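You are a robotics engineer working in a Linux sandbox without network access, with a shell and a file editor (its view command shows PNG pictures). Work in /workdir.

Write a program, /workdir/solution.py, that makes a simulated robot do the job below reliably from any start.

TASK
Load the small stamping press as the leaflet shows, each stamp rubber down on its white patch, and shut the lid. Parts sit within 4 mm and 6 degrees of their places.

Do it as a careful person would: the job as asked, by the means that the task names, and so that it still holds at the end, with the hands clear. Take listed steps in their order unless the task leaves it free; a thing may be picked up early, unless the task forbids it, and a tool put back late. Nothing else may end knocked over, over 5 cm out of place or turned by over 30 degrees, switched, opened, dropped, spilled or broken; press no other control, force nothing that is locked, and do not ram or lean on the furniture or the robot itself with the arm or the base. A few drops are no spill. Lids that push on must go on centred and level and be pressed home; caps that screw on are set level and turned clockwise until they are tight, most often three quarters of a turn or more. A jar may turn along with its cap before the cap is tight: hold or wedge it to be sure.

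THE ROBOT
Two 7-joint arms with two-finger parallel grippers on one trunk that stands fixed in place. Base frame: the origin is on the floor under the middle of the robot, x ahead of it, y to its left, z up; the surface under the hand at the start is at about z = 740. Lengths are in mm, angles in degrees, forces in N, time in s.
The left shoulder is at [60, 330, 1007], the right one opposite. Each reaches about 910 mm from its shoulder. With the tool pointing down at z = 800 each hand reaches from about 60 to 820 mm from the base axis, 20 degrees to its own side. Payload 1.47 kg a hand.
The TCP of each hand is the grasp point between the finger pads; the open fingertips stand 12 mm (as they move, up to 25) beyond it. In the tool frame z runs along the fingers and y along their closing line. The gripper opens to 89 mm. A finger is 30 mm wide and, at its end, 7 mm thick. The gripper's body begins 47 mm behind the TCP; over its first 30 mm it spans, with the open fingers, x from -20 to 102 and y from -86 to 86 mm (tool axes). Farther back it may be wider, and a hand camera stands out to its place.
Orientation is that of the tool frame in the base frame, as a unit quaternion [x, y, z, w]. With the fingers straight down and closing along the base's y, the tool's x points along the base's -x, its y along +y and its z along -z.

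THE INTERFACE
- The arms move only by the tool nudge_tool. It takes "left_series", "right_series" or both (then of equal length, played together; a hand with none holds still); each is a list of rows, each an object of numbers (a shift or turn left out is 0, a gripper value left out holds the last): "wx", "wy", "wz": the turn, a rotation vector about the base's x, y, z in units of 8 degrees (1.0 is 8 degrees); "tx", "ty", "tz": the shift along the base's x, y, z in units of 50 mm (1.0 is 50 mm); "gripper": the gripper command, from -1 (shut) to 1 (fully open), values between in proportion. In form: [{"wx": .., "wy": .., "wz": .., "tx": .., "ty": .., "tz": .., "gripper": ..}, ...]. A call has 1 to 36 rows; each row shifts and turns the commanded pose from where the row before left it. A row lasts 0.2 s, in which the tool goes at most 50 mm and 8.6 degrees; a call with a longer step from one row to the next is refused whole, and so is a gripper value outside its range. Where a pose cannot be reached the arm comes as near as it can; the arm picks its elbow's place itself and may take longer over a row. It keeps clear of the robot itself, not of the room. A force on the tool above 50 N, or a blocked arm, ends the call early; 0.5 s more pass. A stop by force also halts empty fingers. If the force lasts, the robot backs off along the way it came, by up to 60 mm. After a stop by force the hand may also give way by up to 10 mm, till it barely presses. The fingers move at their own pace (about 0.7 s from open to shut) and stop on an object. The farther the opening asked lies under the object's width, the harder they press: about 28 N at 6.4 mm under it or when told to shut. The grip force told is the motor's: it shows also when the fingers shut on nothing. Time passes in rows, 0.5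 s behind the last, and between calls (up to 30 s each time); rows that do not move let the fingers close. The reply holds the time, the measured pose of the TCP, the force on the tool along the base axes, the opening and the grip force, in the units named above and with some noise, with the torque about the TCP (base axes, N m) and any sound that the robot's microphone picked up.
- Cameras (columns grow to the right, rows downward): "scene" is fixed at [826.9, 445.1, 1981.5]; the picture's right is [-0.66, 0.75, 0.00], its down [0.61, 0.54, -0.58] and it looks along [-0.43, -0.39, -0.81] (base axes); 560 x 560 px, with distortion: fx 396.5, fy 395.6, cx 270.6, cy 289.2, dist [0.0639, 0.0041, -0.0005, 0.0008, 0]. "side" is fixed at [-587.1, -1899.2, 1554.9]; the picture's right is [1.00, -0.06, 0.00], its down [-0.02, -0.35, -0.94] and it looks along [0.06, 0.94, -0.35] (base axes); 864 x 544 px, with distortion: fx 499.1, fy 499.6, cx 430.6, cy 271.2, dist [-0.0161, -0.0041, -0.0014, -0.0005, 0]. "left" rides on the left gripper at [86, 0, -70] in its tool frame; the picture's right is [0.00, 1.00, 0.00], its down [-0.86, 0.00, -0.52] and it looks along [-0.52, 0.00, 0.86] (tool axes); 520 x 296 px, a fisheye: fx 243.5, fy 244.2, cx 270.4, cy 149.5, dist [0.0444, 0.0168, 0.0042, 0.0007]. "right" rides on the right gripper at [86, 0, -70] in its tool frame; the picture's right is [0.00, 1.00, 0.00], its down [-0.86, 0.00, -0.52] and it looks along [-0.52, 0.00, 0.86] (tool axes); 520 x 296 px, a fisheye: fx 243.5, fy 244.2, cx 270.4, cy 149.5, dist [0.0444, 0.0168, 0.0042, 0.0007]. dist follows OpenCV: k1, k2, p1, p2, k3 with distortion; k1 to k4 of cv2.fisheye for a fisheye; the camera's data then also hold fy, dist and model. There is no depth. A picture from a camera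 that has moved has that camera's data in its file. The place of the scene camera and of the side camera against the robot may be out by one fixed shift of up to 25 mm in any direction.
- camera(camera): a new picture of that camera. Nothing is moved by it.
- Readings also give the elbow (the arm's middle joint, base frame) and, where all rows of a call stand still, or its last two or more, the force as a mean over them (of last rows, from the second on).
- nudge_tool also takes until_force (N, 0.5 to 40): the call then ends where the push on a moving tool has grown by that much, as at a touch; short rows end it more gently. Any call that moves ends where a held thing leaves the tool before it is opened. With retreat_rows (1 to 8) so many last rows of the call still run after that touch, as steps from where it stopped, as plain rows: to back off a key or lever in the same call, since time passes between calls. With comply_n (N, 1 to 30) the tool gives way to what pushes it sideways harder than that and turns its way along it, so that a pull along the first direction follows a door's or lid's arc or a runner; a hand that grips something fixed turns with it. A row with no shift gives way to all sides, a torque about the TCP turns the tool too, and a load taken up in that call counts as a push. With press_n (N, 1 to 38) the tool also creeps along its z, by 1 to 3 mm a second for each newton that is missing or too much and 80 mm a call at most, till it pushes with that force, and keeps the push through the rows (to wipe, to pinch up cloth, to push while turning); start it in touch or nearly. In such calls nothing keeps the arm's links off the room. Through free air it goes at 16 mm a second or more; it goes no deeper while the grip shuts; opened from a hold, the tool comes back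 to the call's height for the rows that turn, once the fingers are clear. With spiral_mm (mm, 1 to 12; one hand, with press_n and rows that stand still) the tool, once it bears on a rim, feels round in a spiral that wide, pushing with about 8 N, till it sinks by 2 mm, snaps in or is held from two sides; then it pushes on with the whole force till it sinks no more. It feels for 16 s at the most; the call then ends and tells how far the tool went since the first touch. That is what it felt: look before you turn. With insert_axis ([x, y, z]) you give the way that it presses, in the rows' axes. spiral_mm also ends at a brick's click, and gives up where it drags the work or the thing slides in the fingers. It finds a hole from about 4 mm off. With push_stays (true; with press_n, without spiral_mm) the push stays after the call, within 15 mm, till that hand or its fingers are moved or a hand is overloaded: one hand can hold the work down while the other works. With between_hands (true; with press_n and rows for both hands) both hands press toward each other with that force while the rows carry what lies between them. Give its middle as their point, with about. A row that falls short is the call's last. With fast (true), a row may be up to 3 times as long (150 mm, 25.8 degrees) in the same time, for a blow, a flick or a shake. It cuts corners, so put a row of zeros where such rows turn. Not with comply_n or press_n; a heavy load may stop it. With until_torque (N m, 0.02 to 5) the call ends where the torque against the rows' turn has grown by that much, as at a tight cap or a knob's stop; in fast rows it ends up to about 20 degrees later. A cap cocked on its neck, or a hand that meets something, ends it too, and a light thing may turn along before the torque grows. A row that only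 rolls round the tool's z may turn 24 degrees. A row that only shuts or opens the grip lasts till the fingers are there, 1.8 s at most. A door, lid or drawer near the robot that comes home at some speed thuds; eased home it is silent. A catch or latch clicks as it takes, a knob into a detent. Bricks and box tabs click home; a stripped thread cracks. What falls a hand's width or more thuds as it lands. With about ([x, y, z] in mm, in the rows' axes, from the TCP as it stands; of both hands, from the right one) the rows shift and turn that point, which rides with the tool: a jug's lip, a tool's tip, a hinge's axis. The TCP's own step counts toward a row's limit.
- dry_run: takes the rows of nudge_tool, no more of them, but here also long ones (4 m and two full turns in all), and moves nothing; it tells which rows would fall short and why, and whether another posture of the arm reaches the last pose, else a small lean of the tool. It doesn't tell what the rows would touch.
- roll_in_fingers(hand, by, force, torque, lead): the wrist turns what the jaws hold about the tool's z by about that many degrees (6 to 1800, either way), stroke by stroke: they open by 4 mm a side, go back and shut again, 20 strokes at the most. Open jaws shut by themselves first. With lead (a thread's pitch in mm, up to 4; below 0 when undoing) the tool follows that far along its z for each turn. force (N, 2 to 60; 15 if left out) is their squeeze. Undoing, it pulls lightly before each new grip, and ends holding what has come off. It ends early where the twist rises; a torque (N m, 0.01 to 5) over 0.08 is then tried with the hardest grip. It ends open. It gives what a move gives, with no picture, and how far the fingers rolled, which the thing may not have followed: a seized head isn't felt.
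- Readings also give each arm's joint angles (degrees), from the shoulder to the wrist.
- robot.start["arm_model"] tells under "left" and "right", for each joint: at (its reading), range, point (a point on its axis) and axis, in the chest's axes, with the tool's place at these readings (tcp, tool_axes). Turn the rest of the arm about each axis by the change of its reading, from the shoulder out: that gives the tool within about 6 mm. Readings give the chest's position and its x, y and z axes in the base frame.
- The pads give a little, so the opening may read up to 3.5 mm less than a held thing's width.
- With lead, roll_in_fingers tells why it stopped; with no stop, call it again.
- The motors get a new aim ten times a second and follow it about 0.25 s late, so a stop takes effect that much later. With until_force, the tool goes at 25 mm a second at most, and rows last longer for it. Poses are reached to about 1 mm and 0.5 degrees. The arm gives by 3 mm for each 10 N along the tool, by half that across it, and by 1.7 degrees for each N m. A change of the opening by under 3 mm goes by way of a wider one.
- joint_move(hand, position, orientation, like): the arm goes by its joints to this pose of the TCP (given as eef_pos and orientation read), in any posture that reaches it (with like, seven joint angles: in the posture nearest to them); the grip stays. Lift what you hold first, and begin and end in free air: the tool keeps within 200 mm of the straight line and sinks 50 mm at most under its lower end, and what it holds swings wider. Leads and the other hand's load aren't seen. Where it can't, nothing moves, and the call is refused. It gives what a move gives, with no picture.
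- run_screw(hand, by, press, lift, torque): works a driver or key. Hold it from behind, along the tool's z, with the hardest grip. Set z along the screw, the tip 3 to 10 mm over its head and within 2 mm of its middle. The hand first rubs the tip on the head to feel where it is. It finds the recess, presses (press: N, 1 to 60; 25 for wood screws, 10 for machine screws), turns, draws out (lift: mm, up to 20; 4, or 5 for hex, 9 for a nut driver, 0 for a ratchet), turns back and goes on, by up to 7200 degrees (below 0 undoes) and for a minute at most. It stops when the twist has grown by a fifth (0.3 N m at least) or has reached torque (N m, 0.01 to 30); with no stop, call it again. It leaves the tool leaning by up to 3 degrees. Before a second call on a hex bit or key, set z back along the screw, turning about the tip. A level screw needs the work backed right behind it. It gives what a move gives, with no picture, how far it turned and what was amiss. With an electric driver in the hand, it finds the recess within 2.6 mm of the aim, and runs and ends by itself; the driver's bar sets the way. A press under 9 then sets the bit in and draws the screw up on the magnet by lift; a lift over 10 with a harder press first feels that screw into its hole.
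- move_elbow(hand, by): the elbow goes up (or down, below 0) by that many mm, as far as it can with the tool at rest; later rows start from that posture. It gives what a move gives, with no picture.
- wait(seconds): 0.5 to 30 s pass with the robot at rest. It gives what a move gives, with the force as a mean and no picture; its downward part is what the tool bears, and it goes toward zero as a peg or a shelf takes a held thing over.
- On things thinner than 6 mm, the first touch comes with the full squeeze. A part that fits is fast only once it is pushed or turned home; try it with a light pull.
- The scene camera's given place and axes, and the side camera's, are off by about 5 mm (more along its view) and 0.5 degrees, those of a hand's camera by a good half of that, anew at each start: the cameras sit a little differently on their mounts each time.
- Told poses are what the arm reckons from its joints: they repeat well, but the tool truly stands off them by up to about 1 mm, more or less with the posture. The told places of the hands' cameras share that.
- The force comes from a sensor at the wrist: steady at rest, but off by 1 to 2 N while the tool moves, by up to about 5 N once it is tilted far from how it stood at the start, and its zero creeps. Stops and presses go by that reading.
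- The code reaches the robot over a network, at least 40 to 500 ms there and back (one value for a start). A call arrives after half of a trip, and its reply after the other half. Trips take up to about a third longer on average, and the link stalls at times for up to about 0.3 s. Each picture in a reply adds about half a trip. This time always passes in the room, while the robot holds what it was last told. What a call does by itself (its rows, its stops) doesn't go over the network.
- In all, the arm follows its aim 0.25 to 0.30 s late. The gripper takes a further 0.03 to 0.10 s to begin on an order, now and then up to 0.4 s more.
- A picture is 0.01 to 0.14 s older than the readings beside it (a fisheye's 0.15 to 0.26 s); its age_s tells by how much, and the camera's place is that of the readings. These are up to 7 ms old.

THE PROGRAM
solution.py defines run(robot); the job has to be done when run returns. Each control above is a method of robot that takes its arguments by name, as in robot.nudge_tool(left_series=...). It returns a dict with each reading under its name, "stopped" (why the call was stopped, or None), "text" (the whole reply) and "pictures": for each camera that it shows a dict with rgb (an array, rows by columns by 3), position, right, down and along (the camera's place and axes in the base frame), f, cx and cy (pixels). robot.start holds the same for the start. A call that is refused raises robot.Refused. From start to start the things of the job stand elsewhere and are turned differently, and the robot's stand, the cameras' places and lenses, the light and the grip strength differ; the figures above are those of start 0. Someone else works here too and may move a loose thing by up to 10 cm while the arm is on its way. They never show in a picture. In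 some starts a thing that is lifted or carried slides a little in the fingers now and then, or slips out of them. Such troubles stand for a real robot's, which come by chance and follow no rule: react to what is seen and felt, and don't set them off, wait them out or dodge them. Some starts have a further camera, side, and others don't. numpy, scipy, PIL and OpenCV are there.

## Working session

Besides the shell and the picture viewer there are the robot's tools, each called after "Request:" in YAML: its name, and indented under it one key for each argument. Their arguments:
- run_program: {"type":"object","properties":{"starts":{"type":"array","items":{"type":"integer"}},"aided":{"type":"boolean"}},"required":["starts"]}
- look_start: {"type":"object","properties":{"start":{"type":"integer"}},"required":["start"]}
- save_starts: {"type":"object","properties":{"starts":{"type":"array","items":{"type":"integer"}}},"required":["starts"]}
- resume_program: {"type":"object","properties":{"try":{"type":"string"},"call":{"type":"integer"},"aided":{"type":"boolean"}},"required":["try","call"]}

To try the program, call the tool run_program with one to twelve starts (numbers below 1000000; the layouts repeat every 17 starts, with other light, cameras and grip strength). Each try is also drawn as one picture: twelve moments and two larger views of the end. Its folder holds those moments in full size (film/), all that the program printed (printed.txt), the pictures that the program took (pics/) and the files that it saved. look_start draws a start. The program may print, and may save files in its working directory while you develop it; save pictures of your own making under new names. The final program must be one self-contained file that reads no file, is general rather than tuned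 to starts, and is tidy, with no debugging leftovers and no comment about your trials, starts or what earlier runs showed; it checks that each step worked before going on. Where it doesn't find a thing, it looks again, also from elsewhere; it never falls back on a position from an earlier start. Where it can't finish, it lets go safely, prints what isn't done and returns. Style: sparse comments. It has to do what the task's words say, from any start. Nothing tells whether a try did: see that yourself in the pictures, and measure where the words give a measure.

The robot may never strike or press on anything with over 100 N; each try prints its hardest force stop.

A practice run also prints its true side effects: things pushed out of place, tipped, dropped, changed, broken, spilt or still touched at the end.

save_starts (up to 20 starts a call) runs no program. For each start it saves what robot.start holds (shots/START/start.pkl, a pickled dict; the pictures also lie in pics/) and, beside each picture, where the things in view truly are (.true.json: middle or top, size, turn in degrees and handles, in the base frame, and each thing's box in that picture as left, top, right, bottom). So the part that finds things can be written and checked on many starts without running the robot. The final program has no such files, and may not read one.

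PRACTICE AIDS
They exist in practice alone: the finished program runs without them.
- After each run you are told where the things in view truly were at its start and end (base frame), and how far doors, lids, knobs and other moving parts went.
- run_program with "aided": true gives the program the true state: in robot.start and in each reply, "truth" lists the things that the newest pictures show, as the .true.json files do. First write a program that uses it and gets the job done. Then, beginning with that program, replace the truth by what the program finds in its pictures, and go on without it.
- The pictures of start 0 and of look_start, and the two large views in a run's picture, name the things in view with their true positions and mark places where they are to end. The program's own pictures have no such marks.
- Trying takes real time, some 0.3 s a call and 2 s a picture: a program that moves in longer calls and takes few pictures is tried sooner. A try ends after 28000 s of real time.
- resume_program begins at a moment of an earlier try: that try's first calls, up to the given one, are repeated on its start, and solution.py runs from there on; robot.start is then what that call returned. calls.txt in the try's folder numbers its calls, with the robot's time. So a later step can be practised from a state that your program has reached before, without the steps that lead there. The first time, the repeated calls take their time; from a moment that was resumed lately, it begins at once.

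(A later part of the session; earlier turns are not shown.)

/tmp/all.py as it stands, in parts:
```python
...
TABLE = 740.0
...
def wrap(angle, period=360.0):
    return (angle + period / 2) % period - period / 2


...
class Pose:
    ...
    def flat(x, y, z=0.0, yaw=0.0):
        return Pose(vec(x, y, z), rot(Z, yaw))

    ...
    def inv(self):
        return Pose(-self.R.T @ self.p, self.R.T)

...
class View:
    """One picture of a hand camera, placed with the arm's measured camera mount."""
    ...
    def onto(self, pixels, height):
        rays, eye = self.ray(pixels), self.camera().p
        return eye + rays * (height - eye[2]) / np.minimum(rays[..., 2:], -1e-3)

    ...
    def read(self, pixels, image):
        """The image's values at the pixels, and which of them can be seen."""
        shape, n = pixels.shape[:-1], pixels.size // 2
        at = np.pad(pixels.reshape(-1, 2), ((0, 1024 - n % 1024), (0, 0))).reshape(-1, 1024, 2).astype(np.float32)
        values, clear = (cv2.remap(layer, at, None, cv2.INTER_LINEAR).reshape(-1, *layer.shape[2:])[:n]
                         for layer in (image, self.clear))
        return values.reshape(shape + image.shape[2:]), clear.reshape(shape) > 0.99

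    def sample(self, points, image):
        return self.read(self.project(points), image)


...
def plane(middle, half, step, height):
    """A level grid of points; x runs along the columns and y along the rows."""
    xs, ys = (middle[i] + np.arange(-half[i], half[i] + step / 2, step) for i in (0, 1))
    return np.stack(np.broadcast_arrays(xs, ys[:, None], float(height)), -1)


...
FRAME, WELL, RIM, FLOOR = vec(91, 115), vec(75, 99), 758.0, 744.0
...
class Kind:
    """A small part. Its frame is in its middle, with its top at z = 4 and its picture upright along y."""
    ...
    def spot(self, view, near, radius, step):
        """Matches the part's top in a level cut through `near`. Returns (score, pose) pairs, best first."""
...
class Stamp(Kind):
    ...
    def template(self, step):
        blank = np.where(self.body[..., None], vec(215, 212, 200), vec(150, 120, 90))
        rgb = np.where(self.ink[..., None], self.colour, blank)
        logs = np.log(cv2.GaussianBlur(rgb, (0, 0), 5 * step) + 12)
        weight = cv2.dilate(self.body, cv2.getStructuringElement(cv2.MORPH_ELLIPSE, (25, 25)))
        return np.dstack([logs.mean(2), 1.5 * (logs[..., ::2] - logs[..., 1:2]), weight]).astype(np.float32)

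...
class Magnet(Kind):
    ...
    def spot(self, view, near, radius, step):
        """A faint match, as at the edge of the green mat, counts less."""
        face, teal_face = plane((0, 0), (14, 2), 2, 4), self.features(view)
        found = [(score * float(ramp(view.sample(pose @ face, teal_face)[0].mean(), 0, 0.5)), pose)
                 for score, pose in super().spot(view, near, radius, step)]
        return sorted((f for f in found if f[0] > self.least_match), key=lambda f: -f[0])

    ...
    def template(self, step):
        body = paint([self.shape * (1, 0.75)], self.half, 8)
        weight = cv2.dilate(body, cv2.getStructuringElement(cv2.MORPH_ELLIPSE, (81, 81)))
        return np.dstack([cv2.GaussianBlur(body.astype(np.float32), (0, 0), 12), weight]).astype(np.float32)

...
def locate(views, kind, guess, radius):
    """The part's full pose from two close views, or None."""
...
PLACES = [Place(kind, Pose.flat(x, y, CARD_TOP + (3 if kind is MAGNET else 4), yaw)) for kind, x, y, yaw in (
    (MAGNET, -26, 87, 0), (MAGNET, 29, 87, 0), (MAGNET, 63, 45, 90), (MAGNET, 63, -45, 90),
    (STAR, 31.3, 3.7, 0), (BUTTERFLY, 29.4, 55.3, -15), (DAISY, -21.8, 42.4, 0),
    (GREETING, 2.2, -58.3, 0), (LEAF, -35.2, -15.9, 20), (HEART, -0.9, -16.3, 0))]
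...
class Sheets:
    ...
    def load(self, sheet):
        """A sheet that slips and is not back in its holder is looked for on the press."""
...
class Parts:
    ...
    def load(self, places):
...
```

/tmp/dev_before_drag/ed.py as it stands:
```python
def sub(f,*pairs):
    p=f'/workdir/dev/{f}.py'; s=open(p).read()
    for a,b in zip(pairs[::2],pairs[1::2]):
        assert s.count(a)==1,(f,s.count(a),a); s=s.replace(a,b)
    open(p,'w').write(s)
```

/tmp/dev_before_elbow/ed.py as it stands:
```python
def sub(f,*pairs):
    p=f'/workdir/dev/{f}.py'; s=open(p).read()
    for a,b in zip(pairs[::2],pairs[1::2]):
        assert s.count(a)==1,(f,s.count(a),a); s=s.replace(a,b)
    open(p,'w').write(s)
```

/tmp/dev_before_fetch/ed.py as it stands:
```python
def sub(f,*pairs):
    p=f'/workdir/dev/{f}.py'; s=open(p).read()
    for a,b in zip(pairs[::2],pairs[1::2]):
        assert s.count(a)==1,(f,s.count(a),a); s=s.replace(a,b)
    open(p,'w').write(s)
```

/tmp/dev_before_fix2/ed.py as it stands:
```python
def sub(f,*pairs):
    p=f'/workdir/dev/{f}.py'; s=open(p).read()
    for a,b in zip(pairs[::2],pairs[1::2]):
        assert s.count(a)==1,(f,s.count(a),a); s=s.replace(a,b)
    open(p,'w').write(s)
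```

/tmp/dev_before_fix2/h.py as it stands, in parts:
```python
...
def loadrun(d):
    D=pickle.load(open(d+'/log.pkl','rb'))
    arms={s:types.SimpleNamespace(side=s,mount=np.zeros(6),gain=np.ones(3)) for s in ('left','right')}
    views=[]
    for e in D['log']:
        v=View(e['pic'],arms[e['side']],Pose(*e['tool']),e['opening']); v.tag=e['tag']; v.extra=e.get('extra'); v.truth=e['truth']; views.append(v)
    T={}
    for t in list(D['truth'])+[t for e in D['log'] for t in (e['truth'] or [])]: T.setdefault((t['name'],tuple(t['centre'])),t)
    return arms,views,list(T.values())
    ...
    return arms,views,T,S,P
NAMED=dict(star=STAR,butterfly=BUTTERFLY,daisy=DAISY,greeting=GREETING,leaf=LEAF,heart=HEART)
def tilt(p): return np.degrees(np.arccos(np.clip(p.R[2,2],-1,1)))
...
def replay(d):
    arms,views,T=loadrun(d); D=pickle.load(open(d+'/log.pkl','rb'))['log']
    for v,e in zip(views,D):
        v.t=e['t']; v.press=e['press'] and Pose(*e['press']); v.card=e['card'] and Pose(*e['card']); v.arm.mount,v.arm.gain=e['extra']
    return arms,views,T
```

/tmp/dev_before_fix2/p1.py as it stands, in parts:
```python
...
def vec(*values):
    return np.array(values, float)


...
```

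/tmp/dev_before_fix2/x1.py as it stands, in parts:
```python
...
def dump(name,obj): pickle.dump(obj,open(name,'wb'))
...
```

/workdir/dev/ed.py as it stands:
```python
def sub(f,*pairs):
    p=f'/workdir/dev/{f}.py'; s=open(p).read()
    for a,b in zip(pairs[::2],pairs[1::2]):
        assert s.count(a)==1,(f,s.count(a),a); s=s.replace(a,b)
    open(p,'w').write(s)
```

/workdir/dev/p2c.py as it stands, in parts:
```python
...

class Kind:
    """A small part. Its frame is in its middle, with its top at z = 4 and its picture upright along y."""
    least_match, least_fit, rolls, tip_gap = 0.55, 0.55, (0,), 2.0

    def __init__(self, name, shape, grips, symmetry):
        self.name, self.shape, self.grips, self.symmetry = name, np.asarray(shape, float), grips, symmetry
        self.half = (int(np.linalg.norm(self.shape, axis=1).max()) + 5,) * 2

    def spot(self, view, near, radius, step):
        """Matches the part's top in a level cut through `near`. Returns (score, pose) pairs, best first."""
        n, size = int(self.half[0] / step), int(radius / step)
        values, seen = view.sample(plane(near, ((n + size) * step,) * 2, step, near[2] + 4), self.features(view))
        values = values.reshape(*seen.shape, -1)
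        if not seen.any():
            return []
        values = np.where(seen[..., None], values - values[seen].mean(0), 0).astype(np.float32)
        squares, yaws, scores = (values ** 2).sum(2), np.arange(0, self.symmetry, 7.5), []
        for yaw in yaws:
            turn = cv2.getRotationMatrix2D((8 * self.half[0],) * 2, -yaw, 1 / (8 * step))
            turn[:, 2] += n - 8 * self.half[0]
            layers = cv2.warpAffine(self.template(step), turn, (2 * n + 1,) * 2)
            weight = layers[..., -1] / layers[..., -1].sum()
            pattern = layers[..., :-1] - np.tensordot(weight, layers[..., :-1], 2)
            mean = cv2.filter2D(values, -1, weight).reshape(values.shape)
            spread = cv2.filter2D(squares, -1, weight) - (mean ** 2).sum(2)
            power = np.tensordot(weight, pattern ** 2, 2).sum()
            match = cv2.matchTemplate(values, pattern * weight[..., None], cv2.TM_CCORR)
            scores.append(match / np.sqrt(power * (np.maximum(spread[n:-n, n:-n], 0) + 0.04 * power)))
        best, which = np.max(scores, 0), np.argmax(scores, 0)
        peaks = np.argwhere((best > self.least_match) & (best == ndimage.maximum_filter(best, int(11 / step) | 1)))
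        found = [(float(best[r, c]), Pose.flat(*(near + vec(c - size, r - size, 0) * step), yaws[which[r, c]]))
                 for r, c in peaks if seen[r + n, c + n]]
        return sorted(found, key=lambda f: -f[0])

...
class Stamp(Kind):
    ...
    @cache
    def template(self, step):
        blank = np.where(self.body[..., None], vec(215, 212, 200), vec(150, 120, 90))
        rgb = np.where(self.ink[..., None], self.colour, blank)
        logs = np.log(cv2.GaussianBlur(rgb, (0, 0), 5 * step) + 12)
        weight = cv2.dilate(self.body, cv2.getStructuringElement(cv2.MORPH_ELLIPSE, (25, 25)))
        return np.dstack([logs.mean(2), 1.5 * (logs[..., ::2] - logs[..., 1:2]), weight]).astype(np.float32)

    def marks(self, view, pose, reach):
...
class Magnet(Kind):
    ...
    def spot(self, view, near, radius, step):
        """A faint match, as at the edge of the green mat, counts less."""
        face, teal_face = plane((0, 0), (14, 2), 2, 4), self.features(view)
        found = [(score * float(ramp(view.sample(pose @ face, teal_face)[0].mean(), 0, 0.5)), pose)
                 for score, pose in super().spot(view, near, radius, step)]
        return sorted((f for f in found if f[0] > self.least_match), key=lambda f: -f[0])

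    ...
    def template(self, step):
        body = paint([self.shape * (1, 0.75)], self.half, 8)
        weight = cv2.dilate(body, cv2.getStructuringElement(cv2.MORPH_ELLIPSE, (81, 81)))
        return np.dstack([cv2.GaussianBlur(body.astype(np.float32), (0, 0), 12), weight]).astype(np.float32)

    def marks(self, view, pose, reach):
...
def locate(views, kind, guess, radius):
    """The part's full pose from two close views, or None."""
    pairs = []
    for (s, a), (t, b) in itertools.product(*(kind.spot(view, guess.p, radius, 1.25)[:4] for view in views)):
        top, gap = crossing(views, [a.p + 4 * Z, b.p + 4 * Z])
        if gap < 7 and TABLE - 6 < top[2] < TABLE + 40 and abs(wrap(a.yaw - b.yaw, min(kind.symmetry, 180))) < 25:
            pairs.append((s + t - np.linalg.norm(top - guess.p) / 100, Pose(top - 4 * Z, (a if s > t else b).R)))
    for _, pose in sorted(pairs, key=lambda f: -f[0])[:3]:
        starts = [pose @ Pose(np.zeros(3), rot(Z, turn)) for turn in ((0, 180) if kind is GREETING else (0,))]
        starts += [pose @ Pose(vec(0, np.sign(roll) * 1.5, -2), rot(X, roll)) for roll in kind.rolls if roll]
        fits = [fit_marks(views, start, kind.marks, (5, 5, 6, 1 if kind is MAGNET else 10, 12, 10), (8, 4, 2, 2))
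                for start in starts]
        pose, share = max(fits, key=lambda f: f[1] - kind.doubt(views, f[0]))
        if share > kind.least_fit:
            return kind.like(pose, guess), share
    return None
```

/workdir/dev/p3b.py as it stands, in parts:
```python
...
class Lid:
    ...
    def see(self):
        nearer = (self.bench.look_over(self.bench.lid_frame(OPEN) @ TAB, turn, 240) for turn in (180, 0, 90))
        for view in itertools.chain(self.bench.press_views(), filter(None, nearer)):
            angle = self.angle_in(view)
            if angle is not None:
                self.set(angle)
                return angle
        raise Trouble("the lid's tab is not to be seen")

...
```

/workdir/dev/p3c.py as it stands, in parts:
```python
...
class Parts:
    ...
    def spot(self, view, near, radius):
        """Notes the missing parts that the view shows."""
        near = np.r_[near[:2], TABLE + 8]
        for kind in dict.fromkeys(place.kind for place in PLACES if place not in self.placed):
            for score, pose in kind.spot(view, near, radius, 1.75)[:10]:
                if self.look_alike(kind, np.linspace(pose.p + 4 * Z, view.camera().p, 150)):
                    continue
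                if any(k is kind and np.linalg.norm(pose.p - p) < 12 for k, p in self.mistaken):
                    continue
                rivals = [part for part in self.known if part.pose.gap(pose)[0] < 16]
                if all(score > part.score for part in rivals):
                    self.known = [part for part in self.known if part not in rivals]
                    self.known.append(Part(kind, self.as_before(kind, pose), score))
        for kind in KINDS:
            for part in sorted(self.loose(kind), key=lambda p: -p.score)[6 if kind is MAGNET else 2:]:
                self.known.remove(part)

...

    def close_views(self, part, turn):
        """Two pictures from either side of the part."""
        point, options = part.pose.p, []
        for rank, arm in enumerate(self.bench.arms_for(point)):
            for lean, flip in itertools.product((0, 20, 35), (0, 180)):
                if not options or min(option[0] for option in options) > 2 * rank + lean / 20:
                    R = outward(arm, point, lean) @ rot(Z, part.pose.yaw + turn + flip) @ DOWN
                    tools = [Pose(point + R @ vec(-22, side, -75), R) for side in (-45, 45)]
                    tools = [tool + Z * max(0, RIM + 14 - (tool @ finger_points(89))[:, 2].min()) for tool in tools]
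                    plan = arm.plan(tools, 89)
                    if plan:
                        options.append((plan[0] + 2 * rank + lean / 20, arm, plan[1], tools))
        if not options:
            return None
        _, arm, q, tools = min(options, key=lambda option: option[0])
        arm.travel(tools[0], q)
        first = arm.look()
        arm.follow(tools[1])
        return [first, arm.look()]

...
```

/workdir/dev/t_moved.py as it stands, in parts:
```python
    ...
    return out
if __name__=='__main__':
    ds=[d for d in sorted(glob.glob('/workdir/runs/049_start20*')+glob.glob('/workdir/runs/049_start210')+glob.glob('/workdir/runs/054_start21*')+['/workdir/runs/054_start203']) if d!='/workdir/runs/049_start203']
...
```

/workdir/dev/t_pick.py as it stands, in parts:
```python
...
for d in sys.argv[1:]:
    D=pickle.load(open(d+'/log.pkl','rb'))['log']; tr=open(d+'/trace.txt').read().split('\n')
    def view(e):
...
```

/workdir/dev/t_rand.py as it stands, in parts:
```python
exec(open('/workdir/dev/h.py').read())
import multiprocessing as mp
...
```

View /workdir/v/a.png

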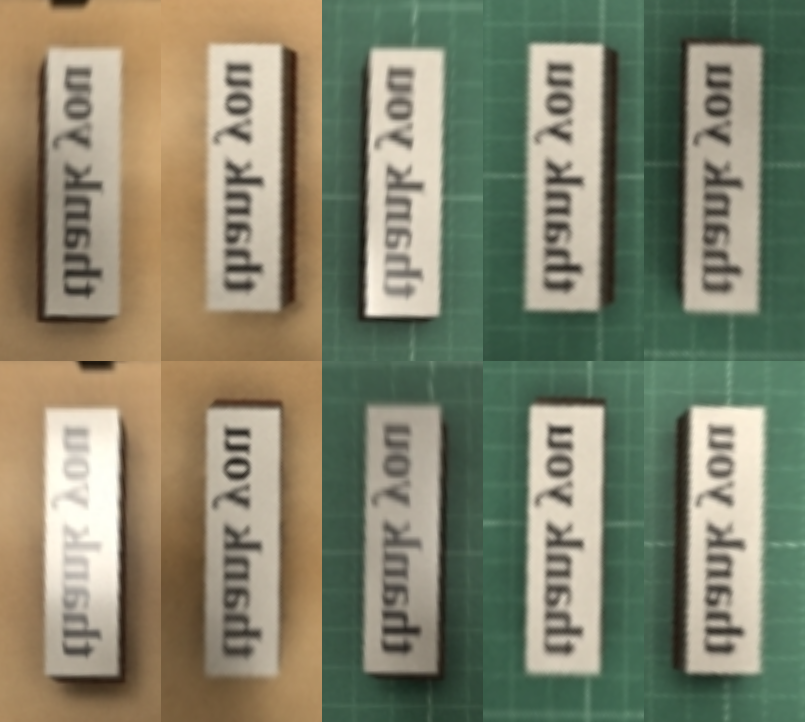

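```bash
cd /workdir && nproc && free -g | head -2 && cat > dev/t_spot.py <<'E'
exec(open('/workdir/dev/h.py').read())
import re
def dataset():
    out=[]
    for d in sorted(glob.glob('/workdir/runs/0[3-7]*_start*')):
        if not os.path.exists(d+'/trace.txt') or not os.path.exists(d+'/log.pkl'): continue
        L=[l for l in open(d+'/trace.txt') if ' inspect the ' in l]
        if not L: continue
        try: arms,views,T=replay(d)
        except Exception as e: print(d,e); continue
        cv=[v for v in views if v.tag=='close_views']
        pairs={round(b.t):(a,b) for a,b in zip(cv[::2],cv[1::2])}
        items=[]
        for l in L:
            t=int(l.split()[0]); name=l.split()[3]
            k=min(pairs,key=lambda x:abs(x-t))
            if abs(k-t)>1: continue
            m=re.search(r'stamp \[([^\]]*)\] (-?\d+)',l)
            items.append([t,name,pairs[k],m and (np.array(m.group(1).split(),float),float(m.group(2)))])
        for i,(t,name,pair,res) in enumerate(items):
            ref=res or next((r for tt,n,p,r in items[i:i+3] if n==name and r and tt-t<25),None)
            if d.endswith('070_start252') and t>1280 and name=='greeting': ref=(vec(295,65,744.5),-90)
            if ref:
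                out.append(dict(run=d[14:],t=t,name=name,ok=res is not None,p=ref[0],yaw=ref[1],views=[(dict(v.pic) if hasattr(v,'pic') else None) for v in pair],pair=pair))
    return out
if __name__=='__main__':
    D=dataset()
    for e in D:
        e.pop('views')
        for v in e['pair']: v.truth=None
    import collections
    print(len(D),collections.Counter((e['name'],e['ok']) for e in D), collections.Counter((e['name']) for e in D if e['p'][2]<747))
    pickle.dump(D,open('/tmp/close.pkl','wb'))
E
time python3 dev/t_spot.py; ls -la /tmp/close.pkl; grep -n "class View" -A22 dev/p1.py
```

```text
2
               total        used        free      shared  buff/cache   available
Mem:               3           0           3           0           0           3
437:class View:
438-    """One picture of a hand camera, placed with the arm's measured camera mount."""
439-
440-    def __init__(self, picture, arm, tool, opening):
441-        self.rgb = np.ascontiguousarray(picture["rgb"]).astype(np.float32)
442-        self.arm, self.tool, self.opening = arm, tool, opening
443-        axes = np.array([picture["right"], picture["down"], picture["along"]], float).T
444-        self.told = Pose(tool @ CAMERA_AT, Rotation.from_matrix(axes).as_matrix())
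445-        self.focal = vec(picture["f"], picture.get("fy", picture["f"]))
446-        self.centre = vec(picture["cx"], picture["cy"])
447-        self.dist = np.array(picture["dist"], float)
448-
449-    def camera(self, mount=None):
450-        mount = self.arm.mount if mount is None else mount
451-        return self.told @ Pose(mount[:3], rot(mount[3:], 1))
452-
453-    def project(self, points, mount=None):
454-        q = self.camera(mount).inv @ points
455-        r = np.hypot(q[..., 0], q[..., 1]) + 1e-9
456-        t = np.minimum(np.arctan2(r, q[..., 2]), 1.5)
457-        return q[..., :2] * (t * np.polyval(np.r_[self.dist[::-1], 1], t * t) / r)[..., None] * self.focal + self.centrebash: 15728 Killed                     python3 dev/t_spot.py

real	0m41.775s
user	0m6.827s
sys	0m9.880s
ls: cannot access '/tmp/close.pkl': No such file or directory
```

```bash
cd /workdir && cat > dev/t_spot.py <<'E'
exec(open('/workdir/dev/h.py').read())
import re
def dataset():
    out=[]
    for d in sorted(glob.glob('/workdir/runs/0[3-7]*_start*'))[::-1]:
        if not os.path.exists(d+'/trace.txt') or not os.path.exists(d+'/log.pkl'): continue
        L=[l for l in open(d+'/trace.txt') if ' inspect the ' in l]
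        if not L: continue
        try: log=pickle.load(open(d+'/log.pkl','rb'))['log']
        except Exception as e: print(d,e); continue
        cv=[e for e in log if e['tag']=='close_views']
        pairs={round(b['t']):(a,b) for a,b in zip(cv[::2],cv[1::2])}
        items=[]
        for l in L:
            t=int(l.split()[0]); name=l.split()[3]
            k=min(pairs,key=lambda x:abs(x-t))
            if abs(k-t)>1: continue
            m=re.search(r'stamp \[([^\]]*)\] (-?\d+)',l)
            items.append([t,name,pairs[k],m and (np.array(m.group(1).split(),float),float(m.group(2)))])
        for i,(t,name,pair,res) in enumerate(items):
            ref=res or next((r for tt,n,p,r in items[i:i+3] if n==name and r and tt-t<25),None)
            if d.endswith('070_start252') and t>1280 and name=='greeting': ref=(vec(295,65,744.5),-90)
            if ref and (len(out)<330 or ref[0][2]<747 or ref[0][2]>756):
                out.append(dict(run=d[14:],t=t,name=name,ok=res is not None,p=ref[0],yaw=ref[1],pair=[{k:e[k] for k in ('pic','side','tool','opening','extra')} for e in pair]))
    return out
def pairviews(e):
    arm=types.SimpleNamespace(side=e['pair'][0]['side']); arm.mount,arm.gain=e['pair'][0]['extra']
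    return [View(x['pic'],arm,Pose(*x['tool']),x['opening']) for x in e['pair']]
if __name__=='__main__' and 'build' in sys.argv:
    D=dataset()
    import collections
    print(len(D),sorted(collections.Counter((e['name'],e['ok']) for e in D).items()), collections.Counter((e['name']) for e in D if e['p'][2]<747))
    pickle.dump(D,open('/tmp/close.pkl','wb'))
E
time python3 dev/t_spot.py build; ls -la /tmp/close.pkl
```

```text
373 [(('butterfly', False), 10), (('butterfly', True), 43), (('daisy', False), 25), (('daisy', True), 37), (('greeting', False), 40), (('greeting', True), 50), (('heart', False), 21), (('heart', True), 32), (('leaf', False), 30), (('leaf', True), 39), (('star', False), 2), (('star', True), 44)] Counter({'greeting': 24, 'butterfly': 13, 'star': 11, 'leaf': 8})
-rw-r--r-- 1 agent agent 345120539 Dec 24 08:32 /tmp/close.pkl
real	0m9.811s
user	0m3.343s
sys	0m3.871s
```

```bash
cd /workdir && cat > /tmp/e1.py <<'E'
exec(open('/workdir/dev/t_spot.py').read())
D=pickle.load(open('/tmp/close.pkl','rb'))
Kind.least_match=0.05
rows=[]
for name in NAMED:
    ims=[]; sc=[]
    for e in D:
        if e['name']!=name or e['ok']: continue
        vs=pairviews(e); k=NAMED[name]
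        s=[max([s for s,p in k.spot(v,e['p'],6,1.25) if np.linalg.norm(p.p-e['p'])<4] or [0]) for v in vs]
        sc.append(round(min(s),2))
        v=vs[int(np.argmin(s))]
        val,seen=v.sample(plane(e['p'],(36,36),0.6,e['p'][2]+4),v.rgb)
        if len(ims)<12: ims.append(u8(val*(0.5+0.5*seen[...,None])))
    print(name,sorted(sc))
    while len(ims)<12: ims.append(ims[0]*0)
    rows.append(np.hstack(ims))
cv2.imwrite('/workdir/v/a.png',np.vstack(rows)[...,::-1])
E
time python3 /tmp/e1.py
```

```text
star [0.32, 0.54]
butterfly [0.36, 0.4, 0.46, 0.47, 0.49, 0.51, 0.52, 0.52, 0.52, 0.54]
daisy [0.17, 0.18, 0.21, 0.22, 0.25, 0.28, 0.28, 0.29, 0.3, 0.32, 0.33, 0.34, 0.34, 0.35, 0.35, 0.38, 0.38, 0.38, 0.38, 0.39, 0.39, 0.45, 0.78, 0.84, 0.86]
greeting [0.39, 0.4, 0.42, 0.42, 0.42, 0.44, 0.45, 0.45, 0.46, 0.46, 0.47, 0.47, 0.47, 0.48, 0.48, 0.48, 0.49, 0.49, 0.49, 0.49, 0.5, 0.5, 0.5, 0.5, 0.5, 0.5, 0.5, 0.51, 0.51, 0.51, 0.52, 0.52, 0.53, 0.53, 0.53, 0.53, 0.56, 0.56, 0.56, 0.57]
leaf [0, 0.21, 0.26, 0.32, 0.32, 0.33, 0.33, 0.37, 0.39, 0.39, 0.39, 0.4, 0.4, 0.4, 0.41, 0.41, 0.42, 0.42, 0.43, 0.44, 0.44, 0.44, 0.44, 0.44, 0.45, 0.45, 0.45, 0.46, 0.49, 0.5]
heart [0, 0.26, 0.34, 0.38, 0.44, 0.46, 0.46, 0.48, 0.49, 0.49, 0.49, 0.49, 0.49, 0.5, 0.5, 0.5, 0.51, 0.52, 0.53, 0.54, 0.57]
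real	0m36.461s
user	0m35.778s
sys	0m0.415s
```

View /workdir/v/a.png

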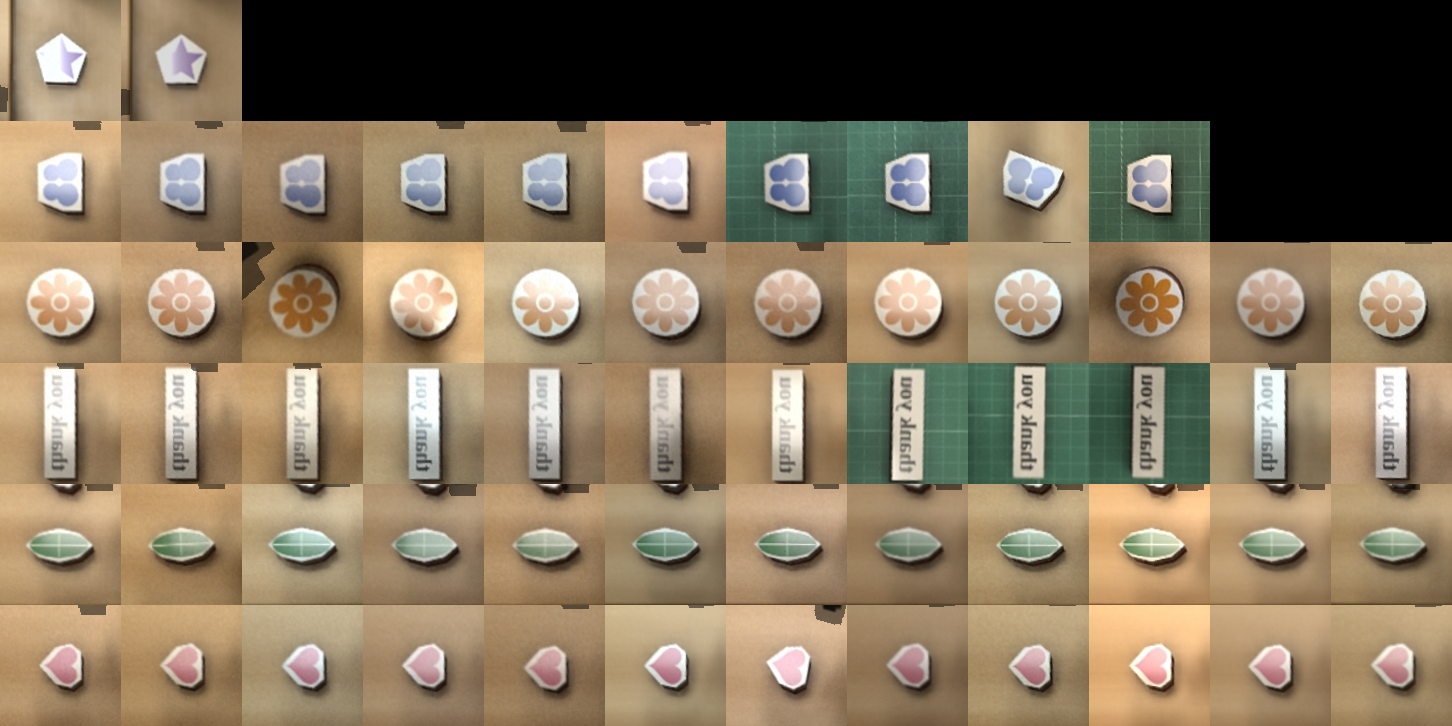

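```bash
cd /workdir && cp -r dev /tmp/dev_before_fix3 && python3 - <<'E'
exec(open('dev/ed.py').read())
sub('p2c','''    def spot(self, view, near, radius, step):
        """Matches the part's top in a level cut''','''    def spot(self, view, near, radius, step, least=1.0):
        """Matches the part's top in a level cut''',
'''            layers = cv2.warpAffine(self.template(step), turn, (2 * n + 1,) * 2)
            weight = layers[..., -1] / layers[..., -1].sum()
            pattern = layers[..., :-1] - np.tensordot(weight, layers[..., :-1], 2)
            mean = cv2.filter2D(values, -1, weight).reshape(values.shape)
            spread = cv2.filter2D(squares, -1, weight) - (mean ** 2).sum(2)
            power = np.tensordot(weight, pattern ** 2, 2).sum()
            match = cv2.matchTemplate(values, pattern * weight[..., None], cv2.TM_CCORR)
            scores.append(match / np.sqrt(power * (np.maximum(spread[n:-n, n:-n], 0) + 0.04 * power)))
        best, which = np.max(scores, 0), np.argmax(scores, 0)
        peaks = np.argwhere((best > self.least_match) & (best == ndimage.maximum_filter(best, int(11 / step) | 1)))
        found = [(float(best[r, c]), Pose.flat(*(near + vec(c - size, r - size, 0) * step), yaws[which[r, c]]))
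                 for r, c in peaks if seen[r + n, c + n]]
''','''            weight, *looks = (cv2.warpAffine(layer, turn, (2 * n + 1,) * 2) for layer in self.templates(step))
            weight /= weight.sum()
            mean = cv2.filter2D(values, -1, weight).reshape(values.shape)
            spread = np.maximum(cv2.filter2D(squares, -1, weight) - (mean ** 2).sum(2), 0)[n:-n, n:-n]
            scores.append(np.zeros_like(spread))
            for look in map(np.atleast_3d, looks):
                pattern = look - np.tensordot(weight, look, 2)
                power = np.tensordot(weight, pattern ** 2, 2).sum()
                match = cv2.matchTemplate(values, pattern * weight[..., None], cv2.TM_CCORR)
                scores[-1] = np.maximum(scores[-1], match / np.sqrt(power * (spread + 0.04 * power)))
        best, which = np.max(scores, 0), np.argmax(scores, 0)
        peaks = (best > least * self.least_match) & (best == ndimage.maximum_filter(best, int(11 / step) | 1))
        found = [(float(best[r, c]), Pose.flat(*(near + vec(c - size, r - size, 0) * step), yaws[which[r, c]]))
                 for r, c in np.argwhere(peaks) if seen[r + n, c + n]]
''',
'''    def template(self, step):
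        blank = np.where(self.body[..., None], vec(215, 212, 200), vec(150, 120, 90))
        rgb = np.where(self.ink[..., None], self.colour, blank)
        logs = np.log(cv2.GaussianBlur(rgb, (0, 0), 5 * step) + 12)
        weight = cv2.dilate(self.body, cv2.getStructuringElement(cv2.MORPH_ELLIPSE, (25, 25)))
        return np.dstack([logs.mean(2), 1.5 * (logs[..., ::2] - logs[..., 1:2]), weight]).astype(np.float32)
''','''    def templates(self, step):
        """The weights, and the stamp's look on wood and on the green mat."""
        layers = [cv2.dilate(self.body, cv2.getStructuringElement(cv2.MORPH_ELLIPSE, (25, 25)))]
        for ground, pale in LOOKS:
            blank = np.where(self.body[..., None], vec(215, 212, 200), ground)
            rgb = np.where(self.ink[..., None], self.colour + pale * (blank - self.colour), blank)
            logs = np.log(cv2.GaussianBlur(rgb, (0, 0), 5 * step) + 12)
            layers.append(np.dstack([logs.mean(2), 1.5 * (logs[..., ::2] - logs[..., 1:2])]))
        return [layer.astype(np.float32) for layer in layers]
''',
'''    def spot(self, view, near, radius, step):
        """A faint''','''    def spot(self, view, near, radius, step, least=1.0):
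        """A faint''',
'''super().spot(view, near, radius, step)]
        return sorted((f for f in found if f[0] > self.least_match), key=lambda f: -f[0])''','''super().spot(view, near, radius, step)]
        return sorted((f for f in found if f[0] > self.least_match), key=lambda f: -f[0])''',
'''    def template(self, step):
        body = paint''','''    def templates(self, step):
        body = paint''',
'''        return np.dstack([cv2.GaussianBlur(body.astype(np.float32), (0, 0), 12), weight]).astype(np.float32)
''','''        return weight.astype(np.float32), cv2.GaussianBlur(body.astype(np.float32), (0, 0), 12)
''',
'class Kind:\n','LOOKS = [((150, 120, 90), 0), ((70, 105, 85), 0.2)]\n\n\nclass Kind:\n')
E
cat > /tmp/e2.py <<'E'
exec(open('/workdir/dev/t_spot.py').read())
D=pickle.load(open('/tmp/close.pkl','rb'))
rng=np.random.default_rng(0)
sel=[e for i,e in enumerate(D) if (not e['ok'] and i%2==0) or (e['p'][2]<747 and i%2==0) or i%12==0]
print(len(sel))
W=(150,120,90)
for L in ([(W,0)],[(W,.25)],[(W,.5)],[((70,105,85),0)],[((70,105,85),.25)],[((60,80,65),.25)]):
    LOOKS[:]=L; Stamp.templates.cache_clear(); S={}
    for e in sel:
        k=NAMED[e['name']]
        s=[max([s for s,p in k.spot(v,e['p'],5,1.25,0.1)] or [0]) for v in pairviews(e)]
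        S.setdefault((e['name'],e['p'][2]<747),[]).append(sorted(s))
    print(L,' | '.join(f"{n[:3]}{'M' if m else ''} {np.percentile(np.array(v)[:,0],10):.2f},{np.median(np.array(v)[:,0]):.2f},{np.median(np.array(v)[:,1]):.2f}" for (n,m),v in sorted(S.items())),flush=True)
E
time python3 /tmp/e2.py
```

```text
99
[((150, 120, 90), 0)] but 0.48,0.52,0.91 | butM 0.46,0.58,0.86 | dai 0.28,0.35,0.85 | gre 0.44,0.49,0.75 | greM 0.46,0.62,0.67 | hea 0.48,0.57,0.92 | lea 0.39,0.41,0.86 | leaM 0.13,0.44,0.88 | sta 0.81,0.88,0.94 | staM 0.48,0.65,0.90
[((150, 120, 90), 0.25)] but 0.59,0.60,0.91 | butM 0.56,0.65,0.88 | dai 0.41,0.47,0.88 | gre 0.52,0.58,0.77 | greM 0.55,0.66,0.70 | hea 0.58,0.66,0.94 | lea 0.51,0.53,0.87 | leaM 0.14,0.50,0.88 | sta 0.86,0.90,0.94 | staM 0.59,0.74,0.93
[((150, 120, 90), 0.5)] but 0.69,0.71,0.85 | butM 0.65,0.73,0.85 | dai 0.56,0.61,0.78 | gre 0.59,0.65,0.72 | greM 0.57,0.66,0.69 | hea 0.71,0.75,0.87 | lea 0.61,0.66,0.76 | leaM 0.14,0.53,0.75 | sta 0.85,0.86,0.87 | staM 0.70,0.80,0.89
[((70, 105, 85), 0)] but 0.50,0.52,0.86 | butM 0.51,0.69,0.92 | dai 0.29,0.36,0.82 | gre 0.37,0.41,0.57 | greM 0.56,0.63,0.71 | hea 0.46,0.54,0.89 | lea 0.32,0.35,0.75 | leaM 0.11,0.45,0.84 | sta 0.74,0.82,0.88 | staM 0.45,0.61,0.85
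[((70, 105, 85), 0.25)] but 0.57,0.60,0.78 | butM 0.62,0.79,0.90 | dai 0.39,0.46,0.78 | gre 0.41,0.45,0.52 | greM 0.54,0.66,0.71 | hea 0.55,0.60,0.87 | lea 0.34,0.40,0.60 | leaM 0.11,0.45,0.65 | sta 0.74,0.80,0.84 | staM 0.52,0.66,0.84
[((60, 80, 65), 0.25)] but 0.64,0.67,0.78 | butM 0.69,0.81,0.91 | dai 0.45,0.51,0.79 | gre 0.50,0.55,0.58 | greM 0.61,0.72,0.76 | hea 0.60,0.65,0.86 | lea 0.46,0.51,0.63 | leaM 0.14,0.53,0.66 | sta 0.77,0.81,0.84 | staM 0.59,0.70,0.85
real	2m49.156s
user	2m45.996s
sys	0m0.470s
```

```bash
cd /workdir && python3 - <<'E'
exec(open('dev/ed.py').read())
sub('p2c','''    def spot(self, view, near, radius, step, least=1.0):
        """Matches''','''    def spot(self, view, near, radius, step):
        """Matches''','''    def spot(self, view, near, radius, step, least=1.0):
        """A faint''','''    def spot(self, view, near, radius, step):
        """A faint''','least * self.least_match','self.least_match')
E
cat > /tmp/e3.py <<'E'
exec(open('/workdir/dev/h.py').read())
W=(150,120,90); M=(60,80,65)
VAR={'old':[(W,0)],'mat':[(W,0),(M,.3)],'all':[(W,0),(W,.5),(M,.3)]}
import collections
res=collections.defaultdict(list); tm=collections.Counter()
for d in ['070_start252','070_start255','070_start256','070_start250']:
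    arms,views,T=replay('/workdir/runs/'+d)
    vs=[v for v in views if v.tag=='look_over' and v.card is not None]
    vs=[v for v in views if v.tag=='survey' and v.arm.side=='left'][-1:]+vs[:1]+vs[-3:-1]
    for v in vs:
        near=np.r_[v.onto(v.centre,TABLE)[:2],TABLE+8]
        for name,L in VAR.items():
            LOOKS[:]=L; Stamp.templates.cache_clear(); t0=time.time()
            for n,k in NAMED.items():
                tr=[vec(*t['centre']) for t in T if n in t['name']]
                allp=[vec(*t['centre']) for t in T if 'stamp' in t['name'] and 'rubber' in t['name']]
                for s,p in k.spot(v,near,230,1.75):
                    true=min(np.linalg.norm((p.p-c)[:2]) for c in tr)<9
                    other=min(np.linalg.norm((p.p-c)[:2]) for c in allp)<14
                    well=v.press is not None and (np.abs(v.press.inv@p.p)[:2]<FRAME).all()
                    res[name,'true' if true else 'well' if well else 'other' if other else 'leaflet' if p.p[0]>800 else 'false'].append((n[:2],round(s,2)))
            tm[name]+=time.time()-t0
for k,v in sorted(res.items()): print(k,len(v),sorted(v,key=lambda x:-x[1])[:8] if k[1]!='true' else sorted(v,key=lambda x:x[1])[:8])
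print(tm)
E
time python3 /tmp/e3.py
```

```text
('all', 'false') 18 [('gr', 0.78), ('gr', 0.78), ('le', 0.63), ('le', 0.63), ('le', 0.59), ('le', 0.59), ('le', 0.58), ('le', 0.58)]
('all', 'leaflet') 7 [('st', 0.69), ('bu', 0.68), ('he', 0.68), ('le', 0.6), ('gr', 0.57), ('gr', 0.57), ('gr', 0.55)]
('all', 'other') 14 [('st', 0.69), ('st', 0.69), ('st', 0.68), ('st', 0.68), ('st', 0.67), ('st', 0.66), ('st', 0.66), ('st', 0.63)]
('all', 'true') 67 [('gr', 0.56), ('gr', 0.59), ('st', 0.59), ('gr', 0.59), ('le', 0.6), ('gr', 0.6), ('gr', 0.63), ('le', 0.65)]
('all', 'well') 69 [('he', 0.63), ('le', 0.62), ('le', 0.62), ('le', 0.61), ('he', 0.61), ('le', 0.61), ('le', 0.61), ('le', 0.61)]
('mat', 'false') 3 [('gr', 0.78), ('gr', 0.78), ('gr', 0.57)]
('mat', 'leaflet') 6 [('st', 0.69), ('bu', 0.68), ('he', 0.68), ('le', 0.6), ('gr', 0.57), ('gr', 0.57)]
('mat', 'other') 13 [('st', 0.69), ('st', 0.69), ('st', 0.68), ('st', 0.68), ('st', 0.67), ('st', 0.66), ('st', 0.66), ('st', 0.63)]
('mat', 'true') 64 [('gr', 0.56), ('gr', 0.59), ('gr', 0.59), ('le', 0.6), ('gr', 0.6), ('le', 0.62), ('gr', 0.63), ('le', 0.65)]
('mat', 'well') 40 [('he', 0.63), ('le', 0.61), ('le', 0.61), ('he', 0.6), ('le', 0.6), ('he', 0.6), ('le', 0.6), ('he', 0.6)]
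('old', 'leaflet') 4 [('st', 0.69), ('bu', 0.68), ('he', 0.68), ('le', 0.6)]
('old', 'other') 13 [('st', 0.69), ('st', 0.69), ('st', 0.68), ('st', 0.68), ('st', 0.67), ('st', 0.66), ('st', 0.66), ('he', 0.63)]
('old', 'true') 64 [('gr', 0.56), ('gr', 0.59), ('gr', 0.59), ('le', 0.6), ('gr', 0.6), ('le', 0.62), ('gr', 0.63), ('le', 0.65)]
('old', 'well') 36 [('he', 0.63), ('le', 0.61), ('le', 0.61), ('he', 0.6), ('le', 0.6), ('he', 0.6), ('le', 0.6), ('he', 0.6)]
Counter({'all': 235.81498503684998, 'mat': 180.48677849769592, 'old': 128.70320439338684})
real	9m6.934s
user	8m57.545s
sys	0m1.497s
```

```bash
cd /workdir && python3 - <<'E'
exec(open('dev/ed.py').read())
sub('p2c','''    def spot(self, view, near, radius, step):
        """Matches the part's top in a level cut through `near`. Returns (score, pose) pairs, best first."""
''','''    def spot(self, view, near, radius, close=False):
        """Matches the part's top in a level cut through `near`. Returns (score, pose) pairs, best first."""
        step = 1.25 if close else 1.75
''','for layer in self.templates(step))','for layer in self.templates(close))',
'''    def templates(self, step):
        """The weights, and the stamp's look on wood and on the green mat."""
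        layers = [cv2.dilate(self.body, cv2.getStructuringElement(cv2.MORPH_ELLIPSE, (25, 25)))]
        for ground, pale in LOOKS:
''','''    def templates(self, close):
        """The weights, then the stamp's look on wood, on the green mat and, from close by, in a glare."""
        layers = [cv2.dilate(self.body, cv2.getStructuringElement(cv2.MORPH_ELLIPSE, (25, 25)))]
        for ground, pale in [((150, 120, 90), 0), ((60, 80, 65), 0.3)] + [((150, 120, 90), 0.5)] * close:
''','(0, 0), 5 * step) + 12)','(0, 0), 6.25 if close else 8.75) + 12)',
'''    def spot(self, view, near, radius, step):
        """A faint''','''    def spot(self, view, near, radius, close=False):
        """A faint''','super().spot(view, near, radius, step)','super().spot(view, near, radius, close)',
'''    def templates(self, step):
        body = paint''','''    def templates(self, close):
        body = paint''','LOOKS = [((150, 120, 90), 0), ((70, 105, 85), 0.2)]\n\n\n','',
'kind.spot(view, guess.p, radius, 1.25)[:4]','kind.spot(view, guess.p, radius, True)[:4]')
sub('p3c','kind.spot(view, near, radius, 1.75)','kind.spot(view, near, radius)')
E
grep -n "\.spot(" dev/p*.py; uptime
cat > /tmp/e4.py <<'E'
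exec(open('/workdir/dev/t_spot.py').read())
D=pickle.load(open('/tmp/close.pkl','rb'))
rng=np.random.default_rng(0)
sel=[e for i,e in enumerate(D) if (not e['ok'] and i%3==0) or (e['p'][2]<747 and i%3==0) or i%20==0]
print(len(sel))
R={}
for e in sel:
    k=NAMED[e['name']]
    g=Pose.flat(*(e['p']+rng.normal(0,1,3)*(3,3,2.5)),e['yaw'])
    t0=time.time(); f=locate(pairviews(e),k,g,30)
    R.setdefault(e['name'],[]).append('None' if f is None else f"{np.linalg.norm(f[0].p-e['p']):.1f}/y{wrap(f[0].yaw-e['yaw'],k.symmetry):.0f}/t{tilt(f[0]):.0f}/{f[1]:.2f}")
for k,v in R.items(): print(k,*v)
print(time.time()-t0)
E
time python3 /tmp/e4.py
```

```text
dev/p2c.py:131:                 for score, pose in super().spot(view, near, radius, close)]
dev/p2c.py:205:    for (s, a), (t, b) in itertools.product(*(kind.spot(view, guess.p, radius, True)[:4] for view in views)):
dev/p3.py:190:            if self.spot([view for view in bench.overview if view.arm is self.arm], sheet):
dev/p3.py:240:            pose = self.spot(views, sheet)
dev/p3c.py:11:                self.spot(view, view.onto(view.centre, TABLE), 320)
dev/p3c.py:63:            for score, pose in kind.spot(view, near, radius)[:10]:
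dev/p3c.py:79:            self.spot(view, point, 230)
 08:46:46 up 13:07,  0 users,  load average: 0.83, 0.96, 1.10
71
star 0.1/y-0/t1/1.00 0.1/y-0/t1/1.00 0.0/y0/t1/1.00 0.0/y0/t1/1.00 0.1/y0/t1/1.00 0.0/y0/t1/1.00 0.1/y-0/t0/1.00 0.1/y0/t1/1.00
daisy 0.6/y0/t0/1.00 0.2/y0/t1/1.00 None 0.1/y-0/t1/1.00 0.3/y0/t0/1.00 0.8/y0/t0/1.00 None 0.8/y1/t1/0.96 0.4/y0/t0/1.00 0.4/y-0/t0/1.00
greeting 0.1/y0/t0/0.98 0.0/y0/t1/0.97 0.0/y0/t0/0.97 1.3/y0/t0/0.97 0.7/y1/t3/0.98 0.6/y0/t0/0.98 0.2/y0/t0/0.96 0.7/y-0/t0/0.99 1.2/y-0/t0/0.98 0.4/y0/t0/0.97 1.4/y0/t0/0.98 0.0/y0/t4/0.97 1.1/y-0/t1/0.98 0.5/y0/t0/0.98 0.1/y0/t2/1.00 None 0.5/y0/t0/0.96 2.2/y-1/t0/0.93 0.1/y-0/t3/0.98 0.5/y-0/t0/0.98 0.6/y0/t0/0.98 0.8/y-0/t1/0.97 0.0/y-0/t0/0.98 0.1/y-0/t5/0.97 0.9/y-0/t1/0.91 0.0/y0/t1/0.98
leaf 0.5/y-1/t2/0.98 0.7/y0/t1/0.99 1.1/y1/t1/0.86 0.6/y-0/t4/0.88 0.9/y0/t1/0.92 0.6/y-1/t2/0.92 0.1/y-0/t3/0.97 2.1/y-1/t1/0.95 None 1.2/y-0/t2/0.95 0.6/y-1/t2/0.93
heart 0.4/y-1/t1/1.00 0.3/y-0/t2/1.00 1.3/y-0/t2/0.99 0.5/y-0/t1/1.00 0.1/y-0/t1/1.00 0.0/y0/t1/1.00 0.2/y-1/t2/0.99 0.1/y-0/t1/1.00 None 0.7/y-0/t1/1.00
butterfly 1.5/y-0/t1/1.00 0.0/y-0/t2/1.00 0.1/y-0/t1/1.00 0.0/y-0/t2/1.00 0.6/y-0/t1/1.00 0.1/y0/t0/1.00
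0.2897663116455078
real	1m8.170s
user	1m6.457s
sys	0m0.547s
```

```bash
cd /workdir && cat > /tmp/e5.py <<'E'
exec(open('/workdir/dev/h.py').read())
n=0
for d in sorted(glob.glob('/workdir/runs/0[5-7]*_start*'))[::-1]:
    if not os.path.exists(d+'/trace.txt'): continue
    tr=open(d+'/trace.txt').read().split('\n')
    first=next((int(l.split()[0]) for l in tr if 'inspect the star' in l),None)
    ts=[int(tr[i].split()[0]) for i in range(1,len(tr)) if ' inspect a magnet [' in tr[i] and ' track ' in tr[i-1] and first and int(tr[i].split()[0])<first]
    if not ts: continue
    arms,views,T=replay(d)
    cv=[v for v in views if v.tag=='close_views']
    for a,b in zip(cv[::2],cv[1::2]):
        if any(abs(b.t-t)<1 for t in ts) and b.card is not None:
            P=Pose.flat(*b.press.p[:2],0,b.press.yaw)@b.card; out=[]
            for pl in PLACES[4:]:
                g=P@pl.pose
                if not all(v.sample(g.p[None],v.rgb)[1].all() for v in (a,b)): continue
                f=locate([a,b],pl.kind,g,30)
                out.append(pl.kind.name[4:8]+(' None' if f is None else f' HIT {f[1]:.2f} z{f[0].p[2]:.0f}'))
            print(d[14:],round(b.t),out,flush=True); n+=1
    del views,cv
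    if n>22: break
E
time python3 /tmp/e5.py
```

```text
070_start253 911 ['butt None', 'gree None', 'leaf None', 'hear None']
070_start253 927 ['star None', 'butt None', 'dais None', 'gree None', 'leaf None', 'hear None']
070_start253 935 ['star None', 'butt None', 'dais None', 'gree None', 'leaf None', 'hear None']
070_start252 458 ['dais None', 'gree None', 'leaf None', 'hear None']
070_start252 700 ['star None', 'butt None', 'dais None', 'leaf None']
070_start252 974 ['star None', 'butt None', 'dais None', 'gree None', 'leaf None', 'hear None']
070_start252 982 ['star None', 'butt None', 'dais None', 'leaf None', 'hear None']
070_start252 991 ['star None', 'butt None', 'dais None', 'gree None', 'leaf None', 'hear None']
070_start252 1026 ['star None', 'butt None', 'dais None', 'leaf None']
070_start252 1068 ['star None', 'butt None', 'dais None', 'leaf None', 'hear None']
069_start246 522 ['dais None', 'gree None', 'leaf None', 'hear None']
069_start246 527 ['dais None', 'gree None', 'leaf None', 'hear None']
069_start246 652 ['butt None', 'dais None', 'leaf None']
069_start244 496 ['star None', 'butt None', 'dais None', 'gree None', 'leaf None', 'hear None']
069_start240 592 ['star None', 'butt None', 'dais None', 'gree None', 'leaf None', 'hear None']
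069_start240 599 ['star None', 'butt None', 'dais None', 'gree None', 'leaf None', 'hear None']
069_start240 736 ['butt None', 'gree None', 'leaf None', 'hear None']
059_start246 419 ['dais None', 'gree None', 'leaf None', 'hear None']
059_start246 426 ['dais None', 'gree None', 'leaf None', 'hear None']
059_start246 513 ['star None', 'butt None', 'dais None', 'gree None', 'leaf None', 'hear None']
059_start246 564 ['star None', 'butt None', 'dais None', 'leaf None', 'hear None']
059_start246 623 ['star None', 'gree None', 'leaf None', 'hear None']
059_start243 813 ['star None', 'gree None', 'leaf None', 'hear None']
real	1m4.507s
user	1m3.032s
sys	0m1.081s
```

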